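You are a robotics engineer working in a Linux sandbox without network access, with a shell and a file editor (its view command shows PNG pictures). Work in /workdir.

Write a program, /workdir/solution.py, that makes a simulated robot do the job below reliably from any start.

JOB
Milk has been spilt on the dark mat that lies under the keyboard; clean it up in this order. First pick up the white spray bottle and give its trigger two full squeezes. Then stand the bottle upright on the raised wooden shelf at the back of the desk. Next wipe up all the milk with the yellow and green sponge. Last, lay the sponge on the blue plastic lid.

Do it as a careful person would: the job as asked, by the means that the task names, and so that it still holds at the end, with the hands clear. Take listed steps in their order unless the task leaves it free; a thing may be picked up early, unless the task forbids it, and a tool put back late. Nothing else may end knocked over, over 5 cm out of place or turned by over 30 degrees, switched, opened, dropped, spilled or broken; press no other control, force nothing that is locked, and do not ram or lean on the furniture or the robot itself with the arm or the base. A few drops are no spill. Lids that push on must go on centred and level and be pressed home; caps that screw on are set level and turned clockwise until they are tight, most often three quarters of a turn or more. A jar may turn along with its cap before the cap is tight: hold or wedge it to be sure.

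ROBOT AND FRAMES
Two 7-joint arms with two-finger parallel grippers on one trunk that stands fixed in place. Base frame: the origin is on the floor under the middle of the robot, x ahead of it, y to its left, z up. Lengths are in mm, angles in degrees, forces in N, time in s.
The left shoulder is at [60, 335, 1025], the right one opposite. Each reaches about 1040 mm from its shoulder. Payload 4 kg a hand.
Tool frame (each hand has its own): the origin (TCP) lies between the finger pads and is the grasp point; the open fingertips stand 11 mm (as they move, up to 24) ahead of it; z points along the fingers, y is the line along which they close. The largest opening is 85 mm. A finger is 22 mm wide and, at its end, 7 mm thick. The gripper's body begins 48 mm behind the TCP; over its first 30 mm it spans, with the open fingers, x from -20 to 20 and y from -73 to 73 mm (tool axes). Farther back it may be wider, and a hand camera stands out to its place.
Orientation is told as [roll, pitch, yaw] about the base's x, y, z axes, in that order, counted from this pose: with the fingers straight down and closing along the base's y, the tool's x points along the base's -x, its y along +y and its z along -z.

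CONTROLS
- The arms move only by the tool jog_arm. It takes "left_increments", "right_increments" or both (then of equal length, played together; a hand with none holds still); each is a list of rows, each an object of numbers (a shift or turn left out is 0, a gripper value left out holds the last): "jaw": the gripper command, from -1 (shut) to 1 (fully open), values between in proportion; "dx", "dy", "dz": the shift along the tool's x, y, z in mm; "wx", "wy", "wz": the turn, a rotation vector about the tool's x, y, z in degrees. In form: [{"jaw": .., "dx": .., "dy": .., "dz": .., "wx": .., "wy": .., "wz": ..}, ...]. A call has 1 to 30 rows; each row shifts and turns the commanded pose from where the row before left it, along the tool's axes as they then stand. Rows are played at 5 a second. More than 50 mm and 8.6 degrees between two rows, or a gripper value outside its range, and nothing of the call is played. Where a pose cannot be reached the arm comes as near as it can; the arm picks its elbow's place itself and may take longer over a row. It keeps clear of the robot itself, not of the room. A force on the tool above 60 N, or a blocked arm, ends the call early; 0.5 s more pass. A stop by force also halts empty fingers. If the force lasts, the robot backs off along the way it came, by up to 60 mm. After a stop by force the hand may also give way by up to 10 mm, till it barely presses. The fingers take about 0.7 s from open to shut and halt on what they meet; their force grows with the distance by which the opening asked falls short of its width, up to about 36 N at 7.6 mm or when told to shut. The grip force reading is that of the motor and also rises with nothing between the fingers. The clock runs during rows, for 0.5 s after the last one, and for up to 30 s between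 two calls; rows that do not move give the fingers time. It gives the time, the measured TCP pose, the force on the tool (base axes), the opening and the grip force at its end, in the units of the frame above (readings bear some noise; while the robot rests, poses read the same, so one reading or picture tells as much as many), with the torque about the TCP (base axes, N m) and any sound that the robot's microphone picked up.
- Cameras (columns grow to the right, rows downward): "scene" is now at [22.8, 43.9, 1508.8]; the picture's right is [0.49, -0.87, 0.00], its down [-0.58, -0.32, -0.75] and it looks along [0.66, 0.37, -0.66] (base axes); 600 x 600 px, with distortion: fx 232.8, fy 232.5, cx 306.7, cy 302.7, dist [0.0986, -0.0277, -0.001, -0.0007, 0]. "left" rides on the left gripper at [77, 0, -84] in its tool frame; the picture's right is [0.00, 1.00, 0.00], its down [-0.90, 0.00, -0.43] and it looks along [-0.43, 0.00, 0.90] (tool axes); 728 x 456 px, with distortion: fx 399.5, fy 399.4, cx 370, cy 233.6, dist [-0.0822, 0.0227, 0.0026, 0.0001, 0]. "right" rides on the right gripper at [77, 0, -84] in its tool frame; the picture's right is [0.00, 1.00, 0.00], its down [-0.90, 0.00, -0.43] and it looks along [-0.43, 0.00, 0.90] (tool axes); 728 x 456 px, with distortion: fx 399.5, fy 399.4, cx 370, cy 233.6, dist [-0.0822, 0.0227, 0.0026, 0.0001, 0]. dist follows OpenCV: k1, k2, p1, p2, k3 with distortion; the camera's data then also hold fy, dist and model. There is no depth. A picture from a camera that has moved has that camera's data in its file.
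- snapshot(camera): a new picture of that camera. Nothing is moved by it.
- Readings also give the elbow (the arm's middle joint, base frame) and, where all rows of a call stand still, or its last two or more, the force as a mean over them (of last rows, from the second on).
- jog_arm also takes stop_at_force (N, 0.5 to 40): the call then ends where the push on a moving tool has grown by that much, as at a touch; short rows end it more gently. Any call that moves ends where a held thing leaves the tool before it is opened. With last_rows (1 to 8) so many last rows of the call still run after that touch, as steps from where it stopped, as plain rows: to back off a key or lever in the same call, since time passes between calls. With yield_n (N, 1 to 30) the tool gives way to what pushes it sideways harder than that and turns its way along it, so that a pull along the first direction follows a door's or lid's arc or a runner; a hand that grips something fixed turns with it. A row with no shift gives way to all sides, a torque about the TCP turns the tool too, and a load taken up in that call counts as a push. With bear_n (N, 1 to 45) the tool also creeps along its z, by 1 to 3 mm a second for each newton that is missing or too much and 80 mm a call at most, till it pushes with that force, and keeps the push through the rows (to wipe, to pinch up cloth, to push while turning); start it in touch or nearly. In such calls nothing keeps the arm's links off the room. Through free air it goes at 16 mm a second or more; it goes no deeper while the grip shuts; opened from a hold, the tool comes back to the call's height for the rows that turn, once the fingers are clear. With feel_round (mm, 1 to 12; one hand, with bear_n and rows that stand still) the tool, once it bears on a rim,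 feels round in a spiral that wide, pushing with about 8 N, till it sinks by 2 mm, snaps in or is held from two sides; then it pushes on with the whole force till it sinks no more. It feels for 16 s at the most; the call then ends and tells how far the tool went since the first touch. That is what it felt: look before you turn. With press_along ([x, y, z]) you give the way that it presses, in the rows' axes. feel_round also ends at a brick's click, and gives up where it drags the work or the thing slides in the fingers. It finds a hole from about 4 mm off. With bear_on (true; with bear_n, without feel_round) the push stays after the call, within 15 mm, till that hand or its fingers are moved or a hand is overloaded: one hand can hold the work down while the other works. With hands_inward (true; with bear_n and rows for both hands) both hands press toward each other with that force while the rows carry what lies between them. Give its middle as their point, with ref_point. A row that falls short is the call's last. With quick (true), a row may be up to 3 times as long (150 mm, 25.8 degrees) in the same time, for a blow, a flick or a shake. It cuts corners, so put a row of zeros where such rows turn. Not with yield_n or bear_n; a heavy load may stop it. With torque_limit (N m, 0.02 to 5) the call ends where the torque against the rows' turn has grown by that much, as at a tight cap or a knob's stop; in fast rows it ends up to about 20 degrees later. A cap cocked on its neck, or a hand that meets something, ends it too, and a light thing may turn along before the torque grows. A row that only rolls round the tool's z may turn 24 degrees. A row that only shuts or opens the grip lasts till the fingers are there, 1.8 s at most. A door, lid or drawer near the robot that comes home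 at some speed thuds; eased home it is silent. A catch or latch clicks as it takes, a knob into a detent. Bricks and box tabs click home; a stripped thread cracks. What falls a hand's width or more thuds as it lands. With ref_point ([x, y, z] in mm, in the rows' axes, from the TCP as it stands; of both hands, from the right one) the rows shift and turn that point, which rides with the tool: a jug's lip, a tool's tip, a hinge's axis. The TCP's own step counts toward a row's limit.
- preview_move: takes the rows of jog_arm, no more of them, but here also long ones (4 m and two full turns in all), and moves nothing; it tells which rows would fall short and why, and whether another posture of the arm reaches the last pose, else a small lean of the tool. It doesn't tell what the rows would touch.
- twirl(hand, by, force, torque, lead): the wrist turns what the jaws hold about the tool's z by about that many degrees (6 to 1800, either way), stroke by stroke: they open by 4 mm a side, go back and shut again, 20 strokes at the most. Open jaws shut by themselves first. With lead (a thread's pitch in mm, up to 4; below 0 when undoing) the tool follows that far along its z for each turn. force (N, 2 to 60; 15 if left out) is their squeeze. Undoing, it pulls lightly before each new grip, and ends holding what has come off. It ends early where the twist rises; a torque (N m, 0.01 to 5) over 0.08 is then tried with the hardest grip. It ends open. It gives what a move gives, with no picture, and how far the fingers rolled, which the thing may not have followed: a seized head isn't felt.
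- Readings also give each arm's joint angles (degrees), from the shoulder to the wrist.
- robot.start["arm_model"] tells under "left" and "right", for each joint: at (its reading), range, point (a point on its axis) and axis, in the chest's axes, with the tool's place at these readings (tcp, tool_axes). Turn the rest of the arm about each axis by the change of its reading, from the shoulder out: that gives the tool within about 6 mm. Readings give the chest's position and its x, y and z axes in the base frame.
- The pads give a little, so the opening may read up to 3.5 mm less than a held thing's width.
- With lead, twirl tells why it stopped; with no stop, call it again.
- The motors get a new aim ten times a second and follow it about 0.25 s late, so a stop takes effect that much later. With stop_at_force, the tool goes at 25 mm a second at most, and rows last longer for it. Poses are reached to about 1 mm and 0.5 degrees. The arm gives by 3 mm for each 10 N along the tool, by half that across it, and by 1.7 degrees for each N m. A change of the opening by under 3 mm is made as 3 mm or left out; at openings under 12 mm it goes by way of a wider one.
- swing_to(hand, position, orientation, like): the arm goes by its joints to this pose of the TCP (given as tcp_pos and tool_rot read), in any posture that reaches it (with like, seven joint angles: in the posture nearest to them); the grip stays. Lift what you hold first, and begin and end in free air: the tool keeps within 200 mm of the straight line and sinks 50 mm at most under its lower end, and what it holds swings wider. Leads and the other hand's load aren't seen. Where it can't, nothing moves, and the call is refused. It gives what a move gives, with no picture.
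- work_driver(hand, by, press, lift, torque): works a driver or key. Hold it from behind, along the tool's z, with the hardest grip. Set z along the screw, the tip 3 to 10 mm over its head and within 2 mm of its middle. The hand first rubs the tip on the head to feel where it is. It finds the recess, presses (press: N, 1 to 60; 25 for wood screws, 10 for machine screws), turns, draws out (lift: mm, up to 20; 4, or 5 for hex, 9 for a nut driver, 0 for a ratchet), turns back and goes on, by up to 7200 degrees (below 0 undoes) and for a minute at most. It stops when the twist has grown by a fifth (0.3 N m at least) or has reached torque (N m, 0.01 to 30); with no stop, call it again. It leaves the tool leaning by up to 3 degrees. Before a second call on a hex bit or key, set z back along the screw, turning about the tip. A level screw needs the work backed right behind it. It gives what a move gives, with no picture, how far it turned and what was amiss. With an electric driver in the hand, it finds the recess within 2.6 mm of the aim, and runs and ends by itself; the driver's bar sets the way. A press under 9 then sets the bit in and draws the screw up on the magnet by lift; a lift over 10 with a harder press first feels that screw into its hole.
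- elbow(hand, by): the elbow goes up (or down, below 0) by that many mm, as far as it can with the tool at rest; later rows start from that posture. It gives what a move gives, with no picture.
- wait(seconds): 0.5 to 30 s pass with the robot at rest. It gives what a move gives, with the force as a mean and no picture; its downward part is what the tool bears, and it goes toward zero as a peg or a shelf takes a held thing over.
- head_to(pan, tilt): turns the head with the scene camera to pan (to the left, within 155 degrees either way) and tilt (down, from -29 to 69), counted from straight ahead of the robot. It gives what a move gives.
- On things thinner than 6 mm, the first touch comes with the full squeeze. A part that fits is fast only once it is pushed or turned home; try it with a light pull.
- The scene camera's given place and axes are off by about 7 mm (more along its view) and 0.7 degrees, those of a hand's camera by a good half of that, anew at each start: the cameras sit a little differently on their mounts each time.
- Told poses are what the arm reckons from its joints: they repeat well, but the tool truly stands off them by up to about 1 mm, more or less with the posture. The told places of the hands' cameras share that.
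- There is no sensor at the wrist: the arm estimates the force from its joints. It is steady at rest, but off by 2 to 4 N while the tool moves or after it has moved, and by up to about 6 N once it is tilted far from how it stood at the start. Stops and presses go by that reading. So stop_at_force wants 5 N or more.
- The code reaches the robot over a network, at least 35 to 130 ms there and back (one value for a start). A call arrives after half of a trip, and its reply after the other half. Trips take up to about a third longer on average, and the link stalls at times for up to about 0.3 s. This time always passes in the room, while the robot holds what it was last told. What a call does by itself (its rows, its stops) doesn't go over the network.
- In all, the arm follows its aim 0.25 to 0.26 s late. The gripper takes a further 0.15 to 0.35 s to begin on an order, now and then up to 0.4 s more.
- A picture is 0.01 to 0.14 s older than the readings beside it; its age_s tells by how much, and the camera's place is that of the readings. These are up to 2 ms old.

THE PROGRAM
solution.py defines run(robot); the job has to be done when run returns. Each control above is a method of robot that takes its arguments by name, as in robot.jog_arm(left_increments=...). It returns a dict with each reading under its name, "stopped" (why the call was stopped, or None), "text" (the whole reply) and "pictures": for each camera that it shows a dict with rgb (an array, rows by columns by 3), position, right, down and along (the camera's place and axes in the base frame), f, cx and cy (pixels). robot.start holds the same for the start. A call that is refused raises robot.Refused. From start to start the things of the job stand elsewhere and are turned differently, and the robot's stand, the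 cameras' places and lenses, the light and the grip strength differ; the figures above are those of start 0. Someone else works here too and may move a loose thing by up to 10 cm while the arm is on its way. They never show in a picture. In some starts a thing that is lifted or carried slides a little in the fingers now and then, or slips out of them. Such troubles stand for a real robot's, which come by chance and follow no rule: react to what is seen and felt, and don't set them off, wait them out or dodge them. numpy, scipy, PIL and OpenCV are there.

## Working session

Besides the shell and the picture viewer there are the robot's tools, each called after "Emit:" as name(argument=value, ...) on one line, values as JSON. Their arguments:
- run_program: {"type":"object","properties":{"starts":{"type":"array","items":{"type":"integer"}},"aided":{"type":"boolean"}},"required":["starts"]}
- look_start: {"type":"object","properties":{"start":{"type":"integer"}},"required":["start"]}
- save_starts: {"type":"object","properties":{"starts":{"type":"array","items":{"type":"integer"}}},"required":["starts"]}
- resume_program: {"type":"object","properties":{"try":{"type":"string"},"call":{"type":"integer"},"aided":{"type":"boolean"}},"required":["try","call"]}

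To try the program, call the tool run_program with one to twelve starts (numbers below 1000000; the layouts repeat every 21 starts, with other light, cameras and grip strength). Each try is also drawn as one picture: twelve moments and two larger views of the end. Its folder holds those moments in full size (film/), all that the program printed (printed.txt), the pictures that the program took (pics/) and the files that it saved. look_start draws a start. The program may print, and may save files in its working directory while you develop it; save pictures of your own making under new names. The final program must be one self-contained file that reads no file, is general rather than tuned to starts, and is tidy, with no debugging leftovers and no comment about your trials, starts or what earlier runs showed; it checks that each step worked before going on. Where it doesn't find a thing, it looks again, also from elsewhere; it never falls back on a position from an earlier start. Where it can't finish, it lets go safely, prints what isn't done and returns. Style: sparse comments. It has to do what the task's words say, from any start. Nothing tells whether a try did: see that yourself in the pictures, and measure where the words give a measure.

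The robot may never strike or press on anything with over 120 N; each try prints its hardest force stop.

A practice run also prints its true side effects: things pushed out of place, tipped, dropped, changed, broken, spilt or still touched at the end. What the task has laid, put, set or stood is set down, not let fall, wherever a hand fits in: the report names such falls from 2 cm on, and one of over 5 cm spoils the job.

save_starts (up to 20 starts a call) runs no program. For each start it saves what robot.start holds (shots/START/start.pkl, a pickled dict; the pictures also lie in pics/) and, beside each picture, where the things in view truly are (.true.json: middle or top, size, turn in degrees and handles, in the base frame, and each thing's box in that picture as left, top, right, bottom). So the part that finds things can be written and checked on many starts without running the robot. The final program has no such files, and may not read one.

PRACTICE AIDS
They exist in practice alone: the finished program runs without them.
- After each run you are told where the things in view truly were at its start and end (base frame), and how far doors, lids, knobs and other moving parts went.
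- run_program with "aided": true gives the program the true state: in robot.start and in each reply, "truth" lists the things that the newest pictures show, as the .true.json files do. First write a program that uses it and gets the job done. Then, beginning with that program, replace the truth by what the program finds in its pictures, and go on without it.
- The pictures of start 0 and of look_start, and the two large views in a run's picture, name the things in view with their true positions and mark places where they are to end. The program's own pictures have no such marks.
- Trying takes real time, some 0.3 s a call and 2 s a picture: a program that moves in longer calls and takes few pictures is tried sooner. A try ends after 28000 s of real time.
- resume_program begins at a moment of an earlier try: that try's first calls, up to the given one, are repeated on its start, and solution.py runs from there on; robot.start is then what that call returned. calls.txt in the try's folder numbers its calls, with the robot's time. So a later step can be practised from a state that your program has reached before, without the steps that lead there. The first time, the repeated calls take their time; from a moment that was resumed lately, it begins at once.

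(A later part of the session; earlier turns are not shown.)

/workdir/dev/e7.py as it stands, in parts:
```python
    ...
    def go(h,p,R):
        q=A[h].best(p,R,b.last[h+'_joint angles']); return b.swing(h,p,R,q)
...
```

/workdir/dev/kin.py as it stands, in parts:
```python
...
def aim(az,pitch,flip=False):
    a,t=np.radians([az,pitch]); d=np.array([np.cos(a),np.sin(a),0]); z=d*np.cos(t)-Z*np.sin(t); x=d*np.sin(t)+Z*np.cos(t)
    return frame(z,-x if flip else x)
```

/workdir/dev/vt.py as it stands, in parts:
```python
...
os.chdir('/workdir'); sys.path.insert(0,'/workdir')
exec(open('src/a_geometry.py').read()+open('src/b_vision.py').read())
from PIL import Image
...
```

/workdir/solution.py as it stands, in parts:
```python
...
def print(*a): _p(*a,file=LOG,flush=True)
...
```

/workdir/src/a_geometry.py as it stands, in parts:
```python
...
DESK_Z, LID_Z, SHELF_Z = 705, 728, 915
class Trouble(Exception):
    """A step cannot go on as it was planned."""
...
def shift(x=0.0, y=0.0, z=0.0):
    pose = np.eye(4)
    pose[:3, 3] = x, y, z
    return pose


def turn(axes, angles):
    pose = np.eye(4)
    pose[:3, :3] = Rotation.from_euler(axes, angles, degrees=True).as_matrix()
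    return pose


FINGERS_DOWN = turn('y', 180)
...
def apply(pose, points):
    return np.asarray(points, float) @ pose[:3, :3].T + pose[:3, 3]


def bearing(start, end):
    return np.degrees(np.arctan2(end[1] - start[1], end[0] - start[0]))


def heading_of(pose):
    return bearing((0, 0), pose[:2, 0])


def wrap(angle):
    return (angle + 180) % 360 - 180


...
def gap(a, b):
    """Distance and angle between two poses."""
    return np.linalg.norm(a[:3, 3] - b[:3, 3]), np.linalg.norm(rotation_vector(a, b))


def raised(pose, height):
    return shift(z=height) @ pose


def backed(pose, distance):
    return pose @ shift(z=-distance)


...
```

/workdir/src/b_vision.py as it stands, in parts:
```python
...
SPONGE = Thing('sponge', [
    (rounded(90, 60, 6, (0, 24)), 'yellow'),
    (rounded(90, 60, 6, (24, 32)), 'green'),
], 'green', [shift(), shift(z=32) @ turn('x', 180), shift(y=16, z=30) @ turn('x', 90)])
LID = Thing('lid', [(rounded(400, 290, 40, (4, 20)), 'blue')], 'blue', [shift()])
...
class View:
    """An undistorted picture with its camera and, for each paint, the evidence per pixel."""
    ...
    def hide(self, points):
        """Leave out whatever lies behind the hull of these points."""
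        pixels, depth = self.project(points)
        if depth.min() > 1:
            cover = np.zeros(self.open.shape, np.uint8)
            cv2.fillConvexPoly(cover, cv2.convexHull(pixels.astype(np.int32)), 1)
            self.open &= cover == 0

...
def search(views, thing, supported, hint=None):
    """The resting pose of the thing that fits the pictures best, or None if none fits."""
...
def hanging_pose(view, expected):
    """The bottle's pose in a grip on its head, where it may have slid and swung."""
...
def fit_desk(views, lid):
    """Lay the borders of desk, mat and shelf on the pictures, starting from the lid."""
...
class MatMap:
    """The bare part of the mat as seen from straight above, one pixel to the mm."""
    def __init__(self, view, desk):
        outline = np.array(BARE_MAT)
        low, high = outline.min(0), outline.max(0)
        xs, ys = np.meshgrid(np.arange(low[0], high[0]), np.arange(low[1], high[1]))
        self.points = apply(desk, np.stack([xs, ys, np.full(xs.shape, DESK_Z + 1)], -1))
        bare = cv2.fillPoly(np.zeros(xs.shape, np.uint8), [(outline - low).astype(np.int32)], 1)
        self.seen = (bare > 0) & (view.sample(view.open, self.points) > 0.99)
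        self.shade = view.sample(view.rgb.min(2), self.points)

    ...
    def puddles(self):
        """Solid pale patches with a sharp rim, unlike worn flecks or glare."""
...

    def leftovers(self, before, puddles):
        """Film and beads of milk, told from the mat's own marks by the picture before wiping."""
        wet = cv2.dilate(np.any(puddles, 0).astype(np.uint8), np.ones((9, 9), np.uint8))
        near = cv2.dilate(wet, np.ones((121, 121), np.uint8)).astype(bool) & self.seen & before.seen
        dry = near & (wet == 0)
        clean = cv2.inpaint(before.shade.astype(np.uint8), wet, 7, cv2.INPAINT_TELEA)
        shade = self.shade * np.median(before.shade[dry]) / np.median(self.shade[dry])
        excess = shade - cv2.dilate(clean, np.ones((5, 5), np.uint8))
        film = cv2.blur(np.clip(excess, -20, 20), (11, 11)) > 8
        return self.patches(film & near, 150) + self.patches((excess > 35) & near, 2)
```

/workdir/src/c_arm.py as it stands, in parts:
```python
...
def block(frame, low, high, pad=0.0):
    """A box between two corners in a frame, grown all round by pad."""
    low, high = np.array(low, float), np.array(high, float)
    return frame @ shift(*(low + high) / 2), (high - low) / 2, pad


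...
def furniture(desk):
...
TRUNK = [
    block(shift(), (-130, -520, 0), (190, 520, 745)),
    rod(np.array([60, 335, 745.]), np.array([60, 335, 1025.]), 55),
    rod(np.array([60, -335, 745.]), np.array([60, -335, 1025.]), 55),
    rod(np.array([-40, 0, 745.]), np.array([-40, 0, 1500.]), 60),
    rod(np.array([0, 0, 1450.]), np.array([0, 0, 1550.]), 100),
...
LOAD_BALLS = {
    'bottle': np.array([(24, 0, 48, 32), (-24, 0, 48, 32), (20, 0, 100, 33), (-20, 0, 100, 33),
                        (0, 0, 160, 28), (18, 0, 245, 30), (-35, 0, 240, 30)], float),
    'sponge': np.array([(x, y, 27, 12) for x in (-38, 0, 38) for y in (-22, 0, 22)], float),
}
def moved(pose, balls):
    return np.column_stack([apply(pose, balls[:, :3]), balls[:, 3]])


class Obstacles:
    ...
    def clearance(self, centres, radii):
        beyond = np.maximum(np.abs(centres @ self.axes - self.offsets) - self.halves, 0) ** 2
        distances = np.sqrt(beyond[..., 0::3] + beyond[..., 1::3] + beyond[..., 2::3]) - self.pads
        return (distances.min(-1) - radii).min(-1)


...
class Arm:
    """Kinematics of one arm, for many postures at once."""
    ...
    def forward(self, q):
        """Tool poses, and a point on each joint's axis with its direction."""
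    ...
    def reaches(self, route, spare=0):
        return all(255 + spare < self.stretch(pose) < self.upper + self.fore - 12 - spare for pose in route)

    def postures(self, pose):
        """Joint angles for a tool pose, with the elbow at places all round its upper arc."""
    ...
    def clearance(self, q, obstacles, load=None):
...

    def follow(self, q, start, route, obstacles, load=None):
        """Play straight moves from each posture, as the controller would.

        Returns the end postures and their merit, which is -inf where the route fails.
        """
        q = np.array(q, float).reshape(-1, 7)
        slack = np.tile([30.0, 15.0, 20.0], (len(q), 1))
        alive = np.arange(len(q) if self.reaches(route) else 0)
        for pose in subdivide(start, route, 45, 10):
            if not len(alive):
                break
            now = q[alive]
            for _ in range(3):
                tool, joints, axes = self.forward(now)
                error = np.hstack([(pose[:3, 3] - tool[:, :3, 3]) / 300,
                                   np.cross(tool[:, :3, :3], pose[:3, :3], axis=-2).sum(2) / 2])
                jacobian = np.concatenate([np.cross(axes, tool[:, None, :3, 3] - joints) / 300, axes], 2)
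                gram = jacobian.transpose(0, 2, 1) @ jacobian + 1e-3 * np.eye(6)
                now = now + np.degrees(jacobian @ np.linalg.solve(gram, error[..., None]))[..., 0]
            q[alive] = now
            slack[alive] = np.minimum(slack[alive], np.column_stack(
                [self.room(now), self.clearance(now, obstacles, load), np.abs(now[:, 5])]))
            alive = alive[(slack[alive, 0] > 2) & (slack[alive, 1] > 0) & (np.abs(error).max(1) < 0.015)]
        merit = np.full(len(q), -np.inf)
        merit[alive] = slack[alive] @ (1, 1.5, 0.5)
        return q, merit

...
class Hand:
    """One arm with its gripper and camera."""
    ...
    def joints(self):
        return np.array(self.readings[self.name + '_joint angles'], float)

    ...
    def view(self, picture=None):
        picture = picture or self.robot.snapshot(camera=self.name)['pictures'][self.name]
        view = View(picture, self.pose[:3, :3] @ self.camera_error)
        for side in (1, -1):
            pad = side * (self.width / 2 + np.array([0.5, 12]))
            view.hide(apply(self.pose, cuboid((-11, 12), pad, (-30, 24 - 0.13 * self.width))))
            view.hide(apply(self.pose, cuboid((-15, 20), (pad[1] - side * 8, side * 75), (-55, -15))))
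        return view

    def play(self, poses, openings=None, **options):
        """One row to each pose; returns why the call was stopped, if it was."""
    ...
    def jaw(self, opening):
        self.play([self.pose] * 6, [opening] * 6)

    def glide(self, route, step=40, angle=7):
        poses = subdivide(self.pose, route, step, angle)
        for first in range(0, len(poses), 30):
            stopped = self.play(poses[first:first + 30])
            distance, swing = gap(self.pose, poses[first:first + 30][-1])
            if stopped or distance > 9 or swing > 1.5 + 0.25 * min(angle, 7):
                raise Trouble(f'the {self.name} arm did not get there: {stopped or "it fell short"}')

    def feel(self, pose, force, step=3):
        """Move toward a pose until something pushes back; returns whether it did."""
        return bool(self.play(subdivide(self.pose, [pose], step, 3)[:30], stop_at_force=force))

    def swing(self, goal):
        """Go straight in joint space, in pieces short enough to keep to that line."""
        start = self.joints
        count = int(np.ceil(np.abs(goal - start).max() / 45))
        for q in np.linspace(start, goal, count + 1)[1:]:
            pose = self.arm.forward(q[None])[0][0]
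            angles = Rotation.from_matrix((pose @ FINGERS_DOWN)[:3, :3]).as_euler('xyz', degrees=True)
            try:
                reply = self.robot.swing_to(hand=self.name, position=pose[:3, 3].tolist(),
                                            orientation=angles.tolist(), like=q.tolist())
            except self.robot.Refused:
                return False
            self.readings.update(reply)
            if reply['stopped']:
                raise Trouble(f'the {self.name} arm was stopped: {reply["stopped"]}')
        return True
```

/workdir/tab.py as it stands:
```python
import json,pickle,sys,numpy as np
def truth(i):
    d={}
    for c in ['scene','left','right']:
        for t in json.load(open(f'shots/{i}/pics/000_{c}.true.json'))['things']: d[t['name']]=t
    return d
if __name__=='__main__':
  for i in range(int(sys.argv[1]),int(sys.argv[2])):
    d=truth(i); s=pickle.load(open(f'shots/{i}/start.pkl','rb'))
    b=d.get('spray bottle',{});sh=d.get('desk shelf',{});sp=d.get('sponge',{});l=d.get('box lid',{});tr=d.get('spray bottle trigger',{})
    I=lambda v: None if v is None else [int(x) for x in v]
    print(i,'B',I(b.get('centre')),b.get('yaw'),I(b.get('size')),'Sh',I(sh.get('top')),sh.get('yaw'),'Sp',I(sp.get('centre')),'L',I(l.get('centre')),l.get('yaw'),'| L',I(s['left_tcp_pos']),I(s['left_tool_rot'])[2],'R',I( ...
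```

```bash
cd /workdir/src && python3 - <<'E'
s=open('c_arm.py').read()
s=s.replace('''    def follow(self, q, start, route, obstacles, load=None):''','''    def follow(self, q, start, route, obstacles, load=None, floor=0):''')
s=s.replace("(slack[alive, 1] > 0)","(slack[alive, 1] > floor)")
s=s.replace('''        picture = picture or self.robot.snapshot(camera=self.name)['pictures'][self.name]
''','''        if picture is None:
            self.readings.update(self.robot.wait(seconds=0.5))
            picture = self.robot.snapshot(camera=self.name)['pictures'][self.name]
''')
s=s.replace("swing > 1.5 + 0.25 * min(angle, 7)","swing > 4")
s=s.replace('''    def swing(self, goal):''','''    def rehearse(self, route, obstacles, load=None):
        """The merit of a route from the present posture, which may itself be a tight one."""
        floor = min(0, self.arm.clearance(self.joints[None], obstacles, load)[0] - 2)
        return self.arm.follow(self.joints, self.pose, route, obstacles, load, floor)

    def can_swing(self, goal, obstacles):
        count = 3 + int(np.abs(goal - self.joints).max() / 4)
        clear = self.arm.clearance(np.linspace(self.joints, goal, count), obstacles)
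        return clear.min() > min(20, clear[0] - 2, clear[-1] - 2)

    def swing(self, goal):''')
open('c_arm.py','w').write(s)
E
cat > d_job.py <<'E'
# ---------------------------------------------------------------- the job

LIFT = 48

# tool and held: the tool's pose in the thing's frame when gripping and when carrying;
# wide and shut: the openings asked before and in the grip; widths: what a good grip reads.
Grasp = namedtuple('Grasp', 'cost tool held wide shut widths')


def head_grasp(heading, pitch):
    tool = backed(shift(z=255) @ aim(heading, pitch), 2)
    return Grasp(0.5 * max(0, 65 - pitch) + (4 if heading == 0 else 0), tool, tool, 85, 0, (21, 31))


def neck_grasp(offset):
    tool = backed(shift(z=192) @ aim(180 + offset, 15), 4)
    return Grasp(abs(offset) ** 2 / 300, tool, tool, 56, 0, (25, 35))


def sponge_grasp(heading, pitch):
    return Grasp(0.3 * abs(pitch - 55), shift(z=31) @ aim(heading, pitch),
                 shift(z=40) @ aim(0, pitch), 76, 36, (36.4, 50))


HEAD_GRASPS = [head_grasp(heading, pitch) for heading in (180, 0) for pitch in (90, 75, 60, 50, 40)]
NECK_GRASPS = [neck_grasp(offset) for offset in range(-80, 81, 20)]
SPONGE_GRASPS = [sponge_grasp(heading, pitch) for heading in (0, 180) for pitch in (45, 55, 70, 85)]


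def pinch_pose(side):
    """The second hand across trigger and collar, its camera below and clear of the first hand."""
    return shift(-15.5, 0, 205) @ aim(side, 5) @ turn('z', 180)


def level(pose, height):
    return shift(*pose[:2, 3], height) @ turn('z', heading_of(pose))


def strokes(points, heading, shrink):
    """Places of the sponge that rub it to and fro over the points, the middle lane first."""
    frame = shift(*points[:, :2].mean(0), DESK_Z) @ turn('z', heading)
    local = apply(np.linalg.inv(frame), points)
    (back, right), (front, left) = local.min(0)[:2], local.max(0)[:2]
    first, last = min(back + 20, 0), max(front - 20, 0)
    lanes = np.linspace(first, last, 1 + int(np.ceil((last - first) / 20)))
    ends = right - 35 + shrink, left + 35 - shrink
    return [frame @ shift(min(lane, last - shrink), ends[i])
            for lane in sorted(lanes, key=abs) for i in (0, 1, 0)]


class Job:
    def __init__(self, robot):
        self.robot = robot
        self.readings = dict(robot.start)
        self.hands = [Hand(robot, name, self.readings) for name in ('left', 'right')]
        self.holder, self.helper = self.hands
        self.desk = None
        self.where = {}
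        self.puddles = []
        self.holding = None
        self.pinching = False
        self.squeezes = 0

    # ------------------------------------------------------------ the room

    def obstacles(self, hand, ignore=()):
        other = self.helper if hand is self.holder else self.holder
        blocks = TRUNK + other.arm.blocks(other.joints)
        if self.desk is None:
            return Obstacles(blocks + [block(shift(), (-2000, -2000, 0), (2000, 2000, 1030))])
        blocks += furniture(self.desk)
        if 'bottle' not in self.where:
            blocks.append(block(self.desk, (-250, -600, DESK_Z), (280, 170, 985)))
        sizes = {'bottle': ((-45, -15, 0), (40, 15, 260), 22),
                 'sponge': ((-35, -20, 0), (35, 20, 24), 26),
                 'lid': ((-190, -135, 0), (190, 135, 10), 25)}
        blocks += [block(pose, *sizes[name]) for name, pose in self.where.items()
                   if name not in ignore and not (self.holding and self.holding[0].name == name)]
        return Obstacles(blocks)

    def support_height(self, pose):
        """The height of what lies under this place, or None off the furniture."""
        x, y, _ = apply(np.linalg.inv(self.desk), pose[:3, 3])
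        if (np.abs(apply(np.linalg.inv(self.where['lid']), pose[:3, 3])[:2]) < (200, 145)).all():
            return LID_Z
        if 280 < x < 550 and -460 < y < 250 and pose[2, 3] > SHELF_Z - 50:
            return SHELF_Z
        return DESK_Z if -290 < x < 400 and -800 < y < 180 else None

    def in_reach(self, hand, point, spread):
        """Headings about the line from the hand's shoulder to a point, each with its offset."""
        line = bearing(hand.arm.shoulder, point)
        return [(line + offset, abs(offset)) for offset in range(-spread, spread + 1, 15)]

    # ------------------------------------------------------------ planning

    def plans(self, hand, options, ignore, onward):
        """Rank the ways into the first pose of each route, by how well the rest then goes."""
        arm, around, past = hand.arm, self.obstacles(hand), self.obstacles(hand, ignore)
        ranked = []
        for cost, route, grasp in sorted(options, key=lambda option: option[0]):
            if not arm.reaches(route) or (len(ranked) > 20 and 55 - cost < ranked[0][0]):
                continue
            top = raised(route[0], 90) if arm.reaches([raised(route[0], 90)], 10) else route[0]
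            entries = arm.postures(top)
            direct, swung = hand.rehearse(route[:1], around), arm.follow(entries, top, route[:1], around)
            merit = np.r_[direct[1], swung[1]]
            effort = np.r_[gap(hand.pose, route[0])[0] / 100,
                           8 + np.abs(entries - hand.joints).sum(1) / 40]
            good = np.flatnonzero(np.isfinite(merit))
            q, later = arm.follow(np.vstack([direct[0], swung[0]])[good], route[0], route[1:], past)
            merit = np.minimum(merit[good], later)
            if onward and np.isfinite(merit).any():
                merit = self.outlook(arm, q, merit, route[-1], past, *onward(grasp, route[-1]))
            ranked += [(value - cost - effort[i], entries[i - 1] if i else None, route, grasp)
                       for i, value in zip(good, merit) if np.isfinite(value)]
            ranked.sort(key=lambda plan: -plan[0])
        return ranked

    @staticmethod
    def outlook(arm, q, merit, start, obstacles, load, options):
        """Each posture's merit once the best of the routes that may follow is counted in."""
        good, best, found = np.isfinite(merit), np.full(len(q), -np.inf), 0
        options = [option for option in options if arm.reaches(option[1], 5)]
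        for cost, route, _ in sorted(options, key=lambda option: option[0])[:30]:
            later = arm.follow(q[good], start, route, obstacles, load)[1]
            best[good] = np.maximum(best[good], np.minimum(merit[good], later) - cost)
            found += np.isfinite(later).any()
            if found == 3:
                break
        return best

    def travel(self, hand, options, ignore=(), onward=None):
        """Take an empty hand to the start of the best (cost, route, tag); returns the tag."""
        for _ in range(4):
            ranked, around = self.plans(hand, options, ignore, onward), self.obstacles(hand)
            if not ranked:
                return None
            clear = (plan for plan in ranked if plan[1] is None or hand.can_swing(plan[1], around))
            for _, entry, route, tag in itertools.islice(clear, 3):
                if entry is None or (hand.can_swing(entry, around) and hand.swing(entry)):
                    hand.glide(route[:1])
                    return tag
            self.rise(hand)
        return None

    def rise(self, hand):
        obstacles = self.obstacles(hand, ('sponge', 'lid'))
        for back, up in ((0, 150), (80, 120), (0, 80), (80, 40), (80, 0)):
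            route = [raised(backed(hand.pose, back), up)]
            if np.isfinite(hand.rehearse(route, obstacles)[1][0]):
                return hand.glide(route)

    def park(self, hand):
        side = np.sign(hand.arm.shoulder[1])
        options = [(0, [shift(x, side * y, 1220) @ aim(heading, 90)], True)
                   for x, y in ((380, 420), (300, 560)) for heading in (180, 90, -90, 0)]
        if min(gap(hand.pose, route[0])[0] for _, route, _ in options) > 20:
            if not self.travel(hand, options):
                raise Trouble(f'no way to take the {hand.name} arm aside')

    def best_carry(self, load, options, ignore=()):
        """The best (cost, route, tag) for the loaded hand, as (route, tag)."""
        hand, obstacles, found = self.holder, self.obstacles(self.holder, ignore), []
        for cost, route, tag in sorted(options, key=lambda option: option[0]):
            merit = hand.rehearse(route, obstacles, load)[1][0] if hand.arm.reaches(route) else -np.inf
            if np.isfinite(merit):
                found.append((merit - cost, route, tag))
                if len(found) == 12:
                    break
        if not found:
            raise Trouble(f'no way to carry the {self.holding[0].name} there')
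        return max(found, key=lambda option: option[0])[1:]

    @staticmethod
    def load(thing, grasp):
        return moved(np.linalg.inv(grasp.held), LOAD_BALLS[thing.name])

    def placings(self, thing, spots):
        """Routes that carry a thing level to each (cost, spot), lower it and let it go."""
        def onward(grasp, start):
            here, options = start @ np.linalg.inv(grasp.held), []
            for cost, spot in spots:
                above = raised(spot, LIFT) @ grasp.held
                route = [raised(start, max(0, above[2, 3] - start[2, 3])), above, spot @ grasp.held]
                if self.holder.arm.reaches([backed(route[-1], 100)], 10):
                    distance, swing = gap(here, spot)
                    options.append((cost + distance / 40 + swing / 12, route, spot))
            return self.load(thing, grasp), options
        return onward

    # ------------------------------------------------------------ looking

    def scene_view(self, pan, tilt):
        self.readings.update(self.robot.head_to(pan=float(pan), tilt=float(tilt)))
        self.readings.update(self.robot.wait(seconds=0.5))
        return View(self.robot.snapshot(camera='scene')['pictures']['scene'])

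    def views_of(self, point):
        """Pictures of a place from one side after another."""
        hand = self.holder
        for side, distance in ((0, 580), (-45, 520), (45, 520)):
            stand = shift(0.3 * distance - 77, 0, 84 - 0.95 * distance)
            options = [(offset / 4 + abs(pitch - 45) / 4, [shift(*point) @ aim(heading + side, pitch) @ stand],
                        True) for heading, offset in self.in_reach(hand, point, 45) for pitch in (30, 45, 60)]
            if self.travel(hand, options):
                yield hand.view()
            if side == 0:
                yield self.scene_view(bearing((0, 0), point), 45)

    def spot(self, views, thing):
        pose = search(views, thing, lambda pose, height: self.support_height(pose) == height,
                      self.where.get(thing.name))
        if pose is None:
            return False
        if thing is SPONGE:
            pose = level(pose, self.support_height(pose) or DESK_Z)
            if abs(wrap(heading_of(pose) - heading_of(self.where.get('sponge', pose)))) > 90:
                pose = pose @ turn('z', 180)
        self.where[thing.name] = pose
        return True

    def locate(self, thing, view):
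        """Find the thing in this picture or, failing that, from elsewhere; whether it stood still."""
        before = self.where.get(thing.name)
        if self.spot([view], thing):
            return before is not None and np.less(gap(before, self.where[thing.name]), (15, 12)).all()
        self.rise(self.holder)
        places = [apply(self.desk, (x, -290, DESK_Z)) for x in (0, -150, 150)]
        for place in places if before is None else [before[:3, 3]] + places:
            if any(self.spot([view], thing) for view in self.views_of(place)):
                return False
        raise Trouble(f'the {thing.name} is nowhere to be seen')

    def find_desk(self):
        def lookouts():
            pictures = self.readings['pictures']
            yield [View(pictures['scene'])] + [hand.view(pictures[hand.name]) for hand in self.hands]
            for hand in self.hands:
                self.park(hand)
            for pan in (0, 45, -45, 90, -90):
                yield [self.scene_view(pan, 50)] + [hand.view() for hand in self.hands]

        for views in lookouts():
            lid = search(views, LID, lambda pose, height: height == DESK_Z)
            self.desk = None if lid is None else fit_desk(views, lid)
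            if self.desk is not None:
                self.where['lid'] = lid
                return views
        raise Trouble('the desk with its shelf and the lid is nowhere to be seen')

    def mat_map(self, view):
        for thing in (BOTTLE, SPONGE):
            if thing.name in self.where:
                for points, _ in thing.parts:
                    middle = points.mean(0)
                    view.hide(apply(self.where[thing.name], points + 8 * np.sign(points - middle)))
        return MatMap(view, self.desk)

    def find_milk(self):
        for place in ((-50, -500), (-230, -620), (100, -600)):
            for view in self.views_of(apply(self.desk, (*place, DESK_Z))):
                mat = self.mat_map(view)
                self.puddles = [mat.points[patch] for patch in mat.puddles()]
                if self.puddles:
                    return
        raise Trouble('no milk is to be seen on the mat')

    def survey(self):
        views = self.find_desk()
        shelf = apply(self.desk, (410, -110, SHELF_Z))
        self.holder, self.helper = sorted(
            self.hands, key=lambda hand: np.linalg.norm(hand.arm.shoulder - shelf))
        for thing in (BOTTLE, SPONGE):
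            self.spot(views, thing)
        self.park(self.helper)
        view = next(self.views_of(apply(self.desk, (0, -330, DESK_Z))))
        for thing in (BOTTLE, SPONGE):
            if not self.spot([view], thing) and thing.name not in self.where:
                self.locate(thing, view)
        mat = self.mat_map(view)
        self.puddles = [mat.points[patch] for patch in mat.puddles()]
        if not self.puddles:
            self.find_milk()

    # ------------------------------------------------------------ taking and leaving

    def still_held(self):
        widths = self.holding[1].widths
        return widths[0] < self.holder.width < widths[1] and self.holder.grip > 2.5

    def carry(self, route, step=20):
        """Move the load along a route, making sure of it after each leg."""
        thing, grasp = self.holding
        for pose in route:
            self.holder.glide([pose], step, 5)
            self.where[thing.name] = pose @ np.linalg.inv(grasp.held)
            if not self.still_held():
                raise Trouble(f'the {thing.name} is not in the hand')

    def pick(self, thing, grasps, onward):
        """Lift the thing in a grasp that suits what follows; False if there is no such grasp."""
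        hand, ignore = self.holder, (thing.name, 'lid') if thing is SPONGE else (thing.name,)
        for _ in range(6):
            tools = [(grasp, self.where[thing.name] @ grasp.tool) for grasp in grasps]
            grasp = self.travel(hand, [(grasp.cost, [backed(tool, 130), tool, raised(tool, LIFT)], grasp)
                                       for grasp, tool in tools], ignore, onward)
            if grasp is None:
                return False
            hand.jaw(grasp.wide)
            if not self.locate(thing, hand.view()):
                continue
            lookout = hand.pose
            hand.glide([backed(self.where[thing.name] @ grasp.tool, 60)], 25)
            if not self.spot([hand.view()], thing) or gap(
                    backed(self.where[thing.name] @ grasp.tool, 60), hand.pose) > (10, 0):
                hand.glide([lookout], 25)
                self.locate(thing, hand.view())
                continue
            tool = self.where[thing.name] @ grasp.tool
            hand.glide([backed(tool, 35)], 15)
            hand.feel(tool, 12, 5)
            self.holding = thing, grasp
            if gap(hand.pose, tool)[0] > 10:
                raise Trouble(f'something is in the way to the {thing.name}')
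            hand.jaw(grasp.shut)
            if not self.still_held():
                raise Trouble(f'the fingers missed the {thing.name}')
            self.carry([raised(tool, LIFT)], 12)
            return True
        raise Trouble(f'the {thing.name} is never where it was seen')

    def touch_down(self, tool, force):
        """Lower the load until it rests, which should be at this pose of the tool."""
        hand = self.holder
        for _ in range(3):
            touched = hand.feel(raised(tool, -14), force, 2)
            if touched and hand.pose[2, 3] < tool[2, 3] + 7:
                return
        raise Trouble(f'the {self.holding[0].name} finds no rest there')

    def release(self):
        hand, (thing, grasp) = self.holder, self.holding
        hand.jaw(grasp.wide)
        self.holding = None
        obstacles = self.obstacles(hand, (thing.name, 'lid', 'sponge'))
        for back, up in ((130, 0), (100, 0), (70, 30), (0, 100)):
            route = [raised(backed(hand.pose, back), up)]
            if np.isfinite(hand.rehearse(route, obstacles)[1][0]):
                return hand.glide(route, 25)

    def place(self, spots):
        """Set the load down on the best of the (cost, spot), let go and look at it."""
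        hand, (thing, grasp) = self.holder, self.holding
        load, options = self.placings(thing, spots)(grasp, hand.pose)
        route, spot = self.best_carry(load, options, ('lid',) if thing is SPONGE else ())
        self.carry(route[:-1] + [raised(route[-1], 16)])
        self.touch_down(route[-1], 5)
        self.where[thing.name] = spot
        self.release()
        self.locate(thing, hand.view())

    def free_spots(self, thing):
        """Places on the bare desk, turned so that the thing is easy to take again."""
        arm, obstacles = self.holder.arm, self.obstacles(self.holder, (thing.name,))
        grasps = NECK_GRASPS if thing is BOTTLE else SPONGE_GRASPS[1:2]
        spots = []
        for x, y, yaw in itertools.product(range(-170, 191, 45), range(-350, -214, 45), range(0, 360, 20)):
            spot = self.desk @ shift(x, y, DESK_Z) @ turn('z', yaw)
            balls = moved(spot, LOAD_BALLS[thing.name])
            costs = []
            for grasp in grasps:
                tool = spot @ grasp.tool
                askew = abs(wrap(bearing((0, 0), tool[:2, 2]) - bearing(arm.shoulder, spot[:3, 3])))
                if askew < 65 and arm.reaches([backed(tool, 130), tool], 45):
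                    costs.append(grasp.cost + askew / 10)
            if costs and obstacles.clearance(balls[:, :3], balls[:, 3]) > 12:
                spots.append((min(costs), spot))
        return spots

    def take(self, thing, grasps, onward):
        """Pick the thing up, first moving it to a handier place if need be."""
        for _ in range(2):
            if self.pick(thing, grasps, onward):
                return
            spots = [(cost, spot) for cost, spot in self.free_spots(thing)
                     if np.greater(gap(spot, self.where[thing.name]), (60, 30)).any()]
            others = HEAD_GRASPS + NECK_GRASPS if thing is BOTTLE else SPONGE_GRASPS
            if not self.pick(thing, others, self.placings(thing, spots)):
                break
            self.place(spots)
        raise Trouble(f'no way to take the {thing.name}')

    def let_go(self):
        """Free both hands without dropping anything."""
        if self.pinching:
            self.withdraw_helper()
        if self.holding:
            thing, grasp = self.holding
            if self.still_held():
                try:
                    return self.place(self.free_spots(thing))
                except Trouble:
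                    for _ in range(8):
                        if not (self.holding and self.still_held()):
                            break
                        if self.holder.feel(raised(self.holder.pose, -40), 7, 2):
                            break
            if self.holding:
                pose = self.holder.pose @ np.linalg.inv(grasp.held)
                self.where[thing.name] = level(pose, self.support_height(pose) or DESK_Z)
                self.release()
                self.locate(thing, self.holder.view())

    # ------------------------------------------------------------ the bottle

    def stations(self):
        """Poses of the lifted bottle in which the second hand can work the trigger, as (cost, pose, side)."""
        arm, milk = self.helper.arm, self.puddles[0].mean(0)
        obstacles = Obstacles(TRUNK + furniture(self.desk))
        found = []
        for x, y, side in itertools.product(range(-170, 131, 60), (-340, -290, -240, -90, -20), (90, -90)):
            point = apply(self.desk, (x, y, DESK_Z + LIFT))
            kept = 0
            for miss in sorted(range(-120, 121, 20), key=abs):
                station = shift(*point) @ turn('z', bearing(milk, point) + miss)
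                pinch = station @ pinch_pose(side)
                if kept < 3 and arm.reaches([backed(pinch, 130), pinch], 25):
                    start = backed(pinch, 130)
                    merit = arm.follow(arm.postures(start), start, [pinch], obstacles)[1]
                    if len(merit) and merit.max() > 35:
                        kept += 1
                        over_lid = self.support_height(station) == LID_Z
                        found.append((0.3 * abs(miss) + 20 * over_lid + 0.5 * (62 - merit.max()), station, side))
        return found

    def withdraw_helper(self):
        self.helper.jaw(76)
        self.helper.glide([backed(self.helper.pose, 130)], 25)
        self.pinching = False

    def squeeze(self, pinch, side):
        """One full stroke; the hand shifts as it shuts so that the rear finger stays on the collar."""
        hand, toward_tail = self.helper, np.sign(pinch_pose(side)[0, 1])
        poses = [pinch @ shift(y=toward_tail * 1.8 * k) for k in range(5)]
        openings = [65, 61, 57, 53, 49]
        hand.jaw(openings[0])
        hand.play(poses[1:], openings[1:])
        hand.play([poses[-1]] * 6, [38] * 6)
        full = 44 < hand.width < 51 and hand.grip > 14
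        self.squeezes += full
        hand.play(poses[-2::-1], openings[-2::-1])
        hand.play([pinch] * 6, [76] * 6)
        if not full:
            raise Trouble('the trigger did not go all the way')

    def spray(self):
        if self.squeezes == 2:
            return
        stations, holder, helper = self.stations(), self.holder, self.helper

        def to_station(grasp, start):
            options = []
            for cost, station, side in stations:
                distance, swing = gap(start, station @ grasp.held)
                options.append((cost + distance / 40 + swing / 12, [station @ grasp.held], (station, side)))
            return self.load(BOTTLE, grasp), options

        self.take(BOTTLE, HEAD_GRASPS, to_station)
        grasp = self.holding[1]
        for _ in range(4):
            route, (station, side) = self.best_carry(*to_station(grasp, holder.pose))
            self.carry(route)
            pinch = station @ pinch_pose(side)
            if self.travel(helper, [(0, [backed(pinch, 130), pinch], True)]):
                break
            stations = [other for other in stations if other[1] is not station]
        else:
            raise Trouble('the second hand cannot get to the trigger')
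        helper.jaw(76)
        for distance in (130, 60):
            helper.glide([backed(station @ pinch_pose(side), distance)], 25)
            self.pinching = True
            expected = holder.pose @ np.linalg.inv(grasp.held)
            station = hanging_pose(helper.view(), expected)
            if station is None or not self.still_held():
                raise Trouble('the bottle is not in the hand')
            self.holding = BOTTLE, grasp._replace(held=np.linalg.inv(station) @ holder.pose)
            if station[2, 3] < expected[2, 3] - 12 or gap(station, expected)[1] > 10:
                raise Trouble('the bottle has slid in the fingers')
        pinch = station @ pinch_pose(side)
        helper.glide([pinch], 12)
        while self.squeezes < 2:
            if not self.still_held():
                raise Trouble('the bottle is not in the hand')
            self.squeeze(pinch, side)
        self.withdraw_helper()
        station = hanging_pose(helper.view(), station)
        if station is not None:
            self.holding = BOTTLE, grasp._replace(held=np.linalg.inv(station) @ holder.pose)
        self.park(helper)
        self.place(self.free_spots(BOTTLE))

    def is_shelved(self):
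        pose = self.where['bottle']
        return abs(pose[2, 3] - SHELF_Z) < 5 and pose[2, 2] > 0.99

    def shelve(self):
        self.park(self.helper)
        spots = [(np.hypot(x - 410, y + 110) / 12, self.desk @ shift(x, y, SHELF_Z) @ turn('z', yaw))
                 for x in (410, 380) for y in range(-270, 51, 80) for yaw in range(0, 360, 20)]
        if not self.is_shelved():
            self.take(BOTTLE, NECK_GRASPS, self.placings(BOTTLE, spots))
            self.place(spots)
        if not self.is_shelved():
            raise Trouble('the bottle does not stand on the shelf')

    # ------------------------------------------------------------ the sponge

    def wipings(self, points):
        """Routes that look at these points, wipe them and come back to look again."""
        def onward(grasp, start):
            options, middle = [], points.mean(0)
            for (heading, offset), shrink in itertools.product(
                    self.in_reach(self.holder, middle, 150), (0, 12, 24)):
                route = [place @ grasp.held for place in strokes(points, heading, shrink)]
                lookout = shift(*middle) @ level(route[0], 0)[:, :].__class__(np.eye(4))
                options.append((offset / 10 + shrink, route, None))
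            return self.load(SPONGE, grasp), options
        return onward
E
echo
```

```text
(no output)
```

```bash
cd /workdir/src && python3 - <<'E'
s=open('d_job.py').read()
a=s.index("    def wipings(")
s=s[:a]+'''    def wipings(self, points):
        """Routes that look at these points, come down beside them, wipe them and rise again."""
        def onward(grasp, start):
            options, middle = [], points.mean(0)
            for (heading, offset), shrink in itertools.product(
                    self.in_reach(self.holder, middle, 150), (0, 12, 24)):
                rub = [place @ grasp.held for place in strokes(points, heading, shrink)]
                lookout = shift(*middle - rub[0][:3, 3]) @ rub[0] @ shift(-34, 0, -172)
                route = [lookout, raised(rub[0], 30), *rub, raised(rub[-1], LIFT)]
                options.append((offset / 10 + shrink + gap(start, lookout)[1] / 12, route, rub))
            return self.load(SPONGE, grasp), options
        return onward

    def rub(self, points):
        hand = self.holder
        route, rub = self.best_carry(*self.wipings(points)(self.holding[1], hand.pose))
        self.carry([route[0], raised(rub[0], 16)], 30)
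        self.touch_down(rub[0], 5)
        depth = hand.pose[2, 3] - rub[0][2, 3] - 3
        for _ in range(2):
            hand.glide([raised(pose, depth) for pose in rub], 14)
        self.carry(route[-1:], 15)

    def wipe(self):
        hand = self.holder
        if self.unwiped is None and not self.holding:
            self.find_milk()
        while self.puddles:
            onward = self.wipings(self.puddles[0])
            if not self.holding:
                self.take(SPONGE, SPONGE_GRASPS, onward)
            lookout = self.best_carry(*onward(self.holding[1], hand.pose))[0][0]
            self.carry([lookout], 30)
            if self.unwiped is None:
                self.unwiped = self.mat_map(hand.view())
                close = [self.unwiped.points[patch] for patch in self.unwiped.puddles()]
                self.puddles[0] = next((points for points in close if np.linalg.norm(
                    points.mean(0) - self.puddles[0].mean(0)) < 25), self.puddles[0])
            patches = [self.puddles[0]]
            for _ in range(4):
                for points in patches[:3]:
                    self.rub(points)
                self.carry([lookout], 30)
                mat = self.mat_map(hand.view())
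                patches = [mat.points[patch] for patch in mat.leftovers(self.unwiped, self.puddles[0])]
                if not patches:
                    break
            else:
                print('A pale mark stays on the mat however often it is wiped.')
            self.puddles, self.unwiped = self.puddles[1:], None

    def lay_sponge(self):
        def spots():
            return [(np.hypot(x, y) / 3, self.where['lid'] @ shift(x, y, LID_Z - DESK_Z) @ turn('z', yaw))
                    for x, y, yaw in itertools.product(range(-105, 106, 35), range(-70, 71, 35), range(0, 360, 20))]

        def on_lid():
            sponge = apply(np.linalg.inv(self.where['lid']), self.where['sponge'][:3, 3])
            return not self.holding and (np.abs(sponge[:2]) < (140, 90)).all()

        self.find_lid()
        if not on_lid():
            if not self.holding:
                self.take(SPONGE, SPONGE_GRASPS, self.placings(SPONGE, spots()))
            self.place(spots())
            self.find_lid()
        if not on_lid():
            raise Trouble('the sponge does not lie on the lid')

    def find_lid(self):
        pan = bearing((0, 0), self.where['lid'][:3, 3])
        views = [self.holder.view(), self.helper.view(), self.scene_view(pan, 50)]
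        lid = search(views, LID, lambda pose, height: height == DESK_Z, self.where['lid'])
        if lid is not None:
            self.where['lid'] = lid

    def finish(self):
        for hand in self.hands:
            self.park(hand)


def run(robot):
    job = Job(robot)
    steps = [(job.survey, 'finding the things'),
             (job.spray, 'squeezing the trigger twice'),
             (job.shelve, 'standing the bottle on the shelf'),
             (job.wipe, 'wiping up the milk'),
             (job.lay_sponge, 'laying the sponge on the lid'),
             (job.finish, 'taking the hands away')]
    for index, (step, name) in enumerate(steps):
        for _ in range(6):
            try:
                step()
                break
            except (Trouble, robot.Refused) as trouble:
                print(f'Trouble while {name}: {trouble}.')
                try:
                    job.let_go()
                except (Trouble, robot.Refused) as further:
                    print(f'Trouble while letting go: {further}.')
        else:
            print('Not done: ' + '; '.join(name for _, name in steps[index:]) + '.')
            return
'''
s=s.replace("        self.puddles = []\n        self.holding","        self.puddles = []\n        self.unwiped = None\n        self.holding")
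s=s.replace('''            if not self.spot([hand.view()], thing) or gap(
                    backed(self.where[thing.name] @ grasp.tool, 60), hand.pose) > (10, 0):
''','''            if not self.spot([hand.view()], thing) or np.greater(
                    gap(backed(self.where[thing.name] @ grasp.tool, 60), hand.pose), (15, 12)).any():
''')
open('d_job.py','w').write(s)
s=open('b_vision.py').read()
s=s.replace('''    def leftovers(self, before, puddles):''','''    def leftovers(self, before, puddle):''')
s=s.replace('''        wet = cv2.dilate(np.any(puddles, 0).astype(np.uint8), np.ones((9, 9), np.uint8))
''','''        wet = np.zeros(self.seen.shape, np.uint8)
        columns, rows, _ = np.round(apply(self.to_map, puddle)).astype(int).T
        wet[rows, columns] = 1
        wet = cv2.dilate(wet, np.ones((11, 11), np.uint8))
''')
s=s.replace('''        bare = cv2.fillPoly''','''        self.to_map = shift(*-low) @ np.linalg.inv(desk)
        bare = cv2.fillPoly''')
open('b_vision.py','w').write(s)
E
cat > /workdir/build.sh <<'E'
#!/bin/bash
cd /workdir
cat src/a_geometry.py src/b_vision.py src/c_arm.py src/d_job.py > dev/clean.py
if [ "$1" = dbg ]; then cat dev/clean.py dev/dbg.py > solution.py; else cp dev/clean.py solution.py; fi
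E
chmod +x /workdir/build.sh; /workdir/build.sh
cat > /workdir/dev/fake.py <<'E'
# kinematic stand-in for the robot: checks planning only
import sys,pickle,time,os,traceback
os.environ['OMP_NUM_THREADS']='1'; os.chdir('/workdir'); sys.path.insert(0,'/workdir')
exec(open('dev/clean.py').read())
from tab import truth
cv2.setNumThreads(1)
def tbottle(t): return shift(t['centre'][0],t['centre'][1],t['centre'][2]-135)@turn('z',t['yaw'])@shift(3)
def tsponge(t):
    k=np.array(t['corners']); e1,e2=k[1]-k[0],k[2]-k[1]; e=e1 if np.linalg.norm(e1)>np.linalg.norm(e2) else e2
    return shift(t['centre'][0],t['centre'][1],705)@turn('z',bearing((0,0),e))
class Fake:
    class Refused(Exception): pass
    def __init__(s,i,seed):
        s.start=pickle.load(open(f'shots/{i}/start.pkl','rb')); s.r=dict(s.start); s.A={h:Arm(s.start['arm_model'][h],shift(*s.start['chest position'])) for h in('left','right')}
        T=truth(i); s.D=shift(*T['box lid']['centre'][:2])@turn('z',T['box lid']['yaw']); s.w={'bottle':tbottle(T['spray bottle']),'sponge':tsponge(T['sponge']),'lid':raised(s.D,705)}
        if seed:
            g=np.random.default_rng(seed*100+i); base=dict(s.w)
            while 1:
                for k in('bottle','sponge'): s.w[k]=shift(*g.uniform(-70,70,2))@base[k]@turn('z',g.uniform(0,360))
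                b,p=[apply(np.linalg.inv(s.D),s.w[k][:3,3]) for k in('bottle','sponge')]
                if -200<b[0]<215 and b[1]<-205 and p[0]>-215 and p[1]<-200 and p[1]>-400 and np.linalg.norm(b-p)>130: break
        s.n=0; s.log=[]
    def set(s,h,q,T=None):
        T=s.A[h].forward(q[None])[0][0] if T is None else T; s.r[h+'_joint angles']=q; s.r[h+'_tcp_pos']=T[:3,3]; s.r[h+'_tool_rot']=Rotation.from_matrix((T@FINGERS_DOWN)[:3,:3]).as_euler('xyz',degrees=True)
    def jog_arm(s,stop_at_force=None,**k):
        s.n+=1; (key,rows),=k.items(); h=key.split('_')[0]; T0=T=shift(*s.r[h+'_tcp_pos'])@turn('xyz',s.r[h+'_tool_rot'])@FINGERS_DOWN; P=[]
        for r in rows:
            assert np.linalg.norm([r['dx'],r['dy'],r['dz']])<=50 and np.linalg.norm([r['wx'],r['wy'],r['wz']])<=8.6
            M=shift(r['dx'],r['dy'],r['dz']); M[:3,:3]=Rotation.from_rotvec([r['wx'],r['wy'],r['wz']],degrees=True).as_matrix(); T=T@M; P.append(T)
            if 'jaw' in r:
                w=(r['jaw']+1)*42.5; s.r[h+'_grip_width'],s.r[h+'_grip_force']=(28,30) if w<1 else (38,7) if abs(w-36)<.1 else (49,30) if abs(w-38)<.1 else (w,0)
        stop=None
        if stop_at_force==5: P[-1]=raised(P[-1],14); stop='touch'
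        q,m=s.A[h].follow(s.r[h+'_joint angles'],T0,P,Obstacles([block(shift(z=-5000),(0,0,0),(1,1,1))]),None,-100)
        if not np.isfinite(m[0]): s.log.append('JOGFAIL')
        s.set(h,q[0],P[-1]); return dict(s.r,stopped=stop)
    def swing_to(s,hand,position,orientation,like): s.n+=1; s.set(hand,np.array(like)); return dict(s.r,stopped=None)
class J(Job):
    def find_desk(s): s.desk=s.robot.D; s.where['lid']=s.robot.w['lid']; return []
    def spot(s,views,thing):
        if thing.name not in s.where: s.where[thing.name]=s.robot.w[thing.name]
        return True
    def find_lid(s): pass
    def mat_map(s,v):
        xs,ys=np.meshgrid(np.arange(-98,-47,4),np.arange(-542,-474,4)); P=apply(s.desk,np.stack([xs,ys,xs*0+706],-1))
        class M: points=P; puddles=lambda m:[np.ones(xs.shape,bool)]; leftovers=lambda m,a,b:[]
        return M()
    def pick(s,thing,grasps,onward):
        t=time.time(); r=Job.pick(s,thing,grasps,onward)
        if r:
            g=s.holding[1].tool; s.robot.log.append(f"{thing.name[0]}{'N' if g[2,3]>150 and g[2,3]<220 else ''}({bearing((0,0),g[:2,2]+1e-3*g[:2,0]):.0f},{np.degrees(np.arcsin(min(1,-g[2,2]))):.0f})")
        else: s.robot.log.append('nopick')
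        return r
    def d(s,T): p=np.linalg.inv(s.desk)@T; return f'{p[0,3]:.0f},{p[1,3]:.0f},{heading_of(p):.0f}'
    def place(s,sp): n=s.holding[0].name; Job.place(s,sp); s.robot.log.append('>'+s.d(s.where[n]))
    def squeeze(s,p,side):
        if not s.squeezes: B=s.where['bottle']; s.robot.log.append('ST['+s.d(B)+f' miss {wrap(heading_of(B)-bearing(s.puddles[0].mean(0),B[:3,3])):.0f}]')
        Job.squeeze(s,p,side)
    def rub(s,p): Job.rub(s,p); s.robot.log.append('rub'+s.d(s.where['sponge']))
    def rise(s,h): s.robot.log.append('RISE'); Job.rise(s,h)
Hand.view=lambda s,p=None:None
hanging_pose=lambda v,e:e
mounting_error=lambda v,t:np.zeros(3)
class View:
    def __init__(s,*a): pass
def one(a):
    r=Fake(*a); t=time.time(); job=J(r)
    try:
        for st in(job.survey,job.spray,job.shelve,job.wipe,job.lay_sponge,job.finish): st()
    except Trouble as e: r.log.append(f'TROUBLE {st.__name__} {e}')
    except Exception: r.log.append(traceback.format_exc())
    return f'{a} {time.time()-t:.0f}s n{r.n} '+' '.join(r.log)
if __name__=='__main__':
    import multiprocessing as mp
    L=eval(sys.argv[1])
    with mp.Pool(2) as p:
        for x in p.imap(one,L): print(x,flush=True)
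E
cd /workdir && timeout 550 python3 dev/fake.py "[(i,0) for i in (0,5,19,3)]"
```

```text
(0, 0) 4s n87 b(0,60) ST[-50,-240,65 miss -20] >-125,-215,60 bN(180,15) >380,-110,120 s(0,55) rub-134,-537,-79 >-35,-70,-80
(5, 0) 5s n74 b(180,75) ST[10,-90,79 miss 0] >10,-260,100 bN(180,15) >410,-110,140 s(0,45) rub-127,-458,-119 >-70,-0,-60
(19, 0) 4s n80 b(180,90) ST[-170,-290,114 miss 0] >-170,-305,100 bN(140,15) >380,-110,160 s(0,55) rub-135,-520,-93 >0,-35,80
(3, 0) 1s n36 b(0,60) ST[-110,-20,74 miss -20] TROUBLE spray no way to take the right arm aside
```

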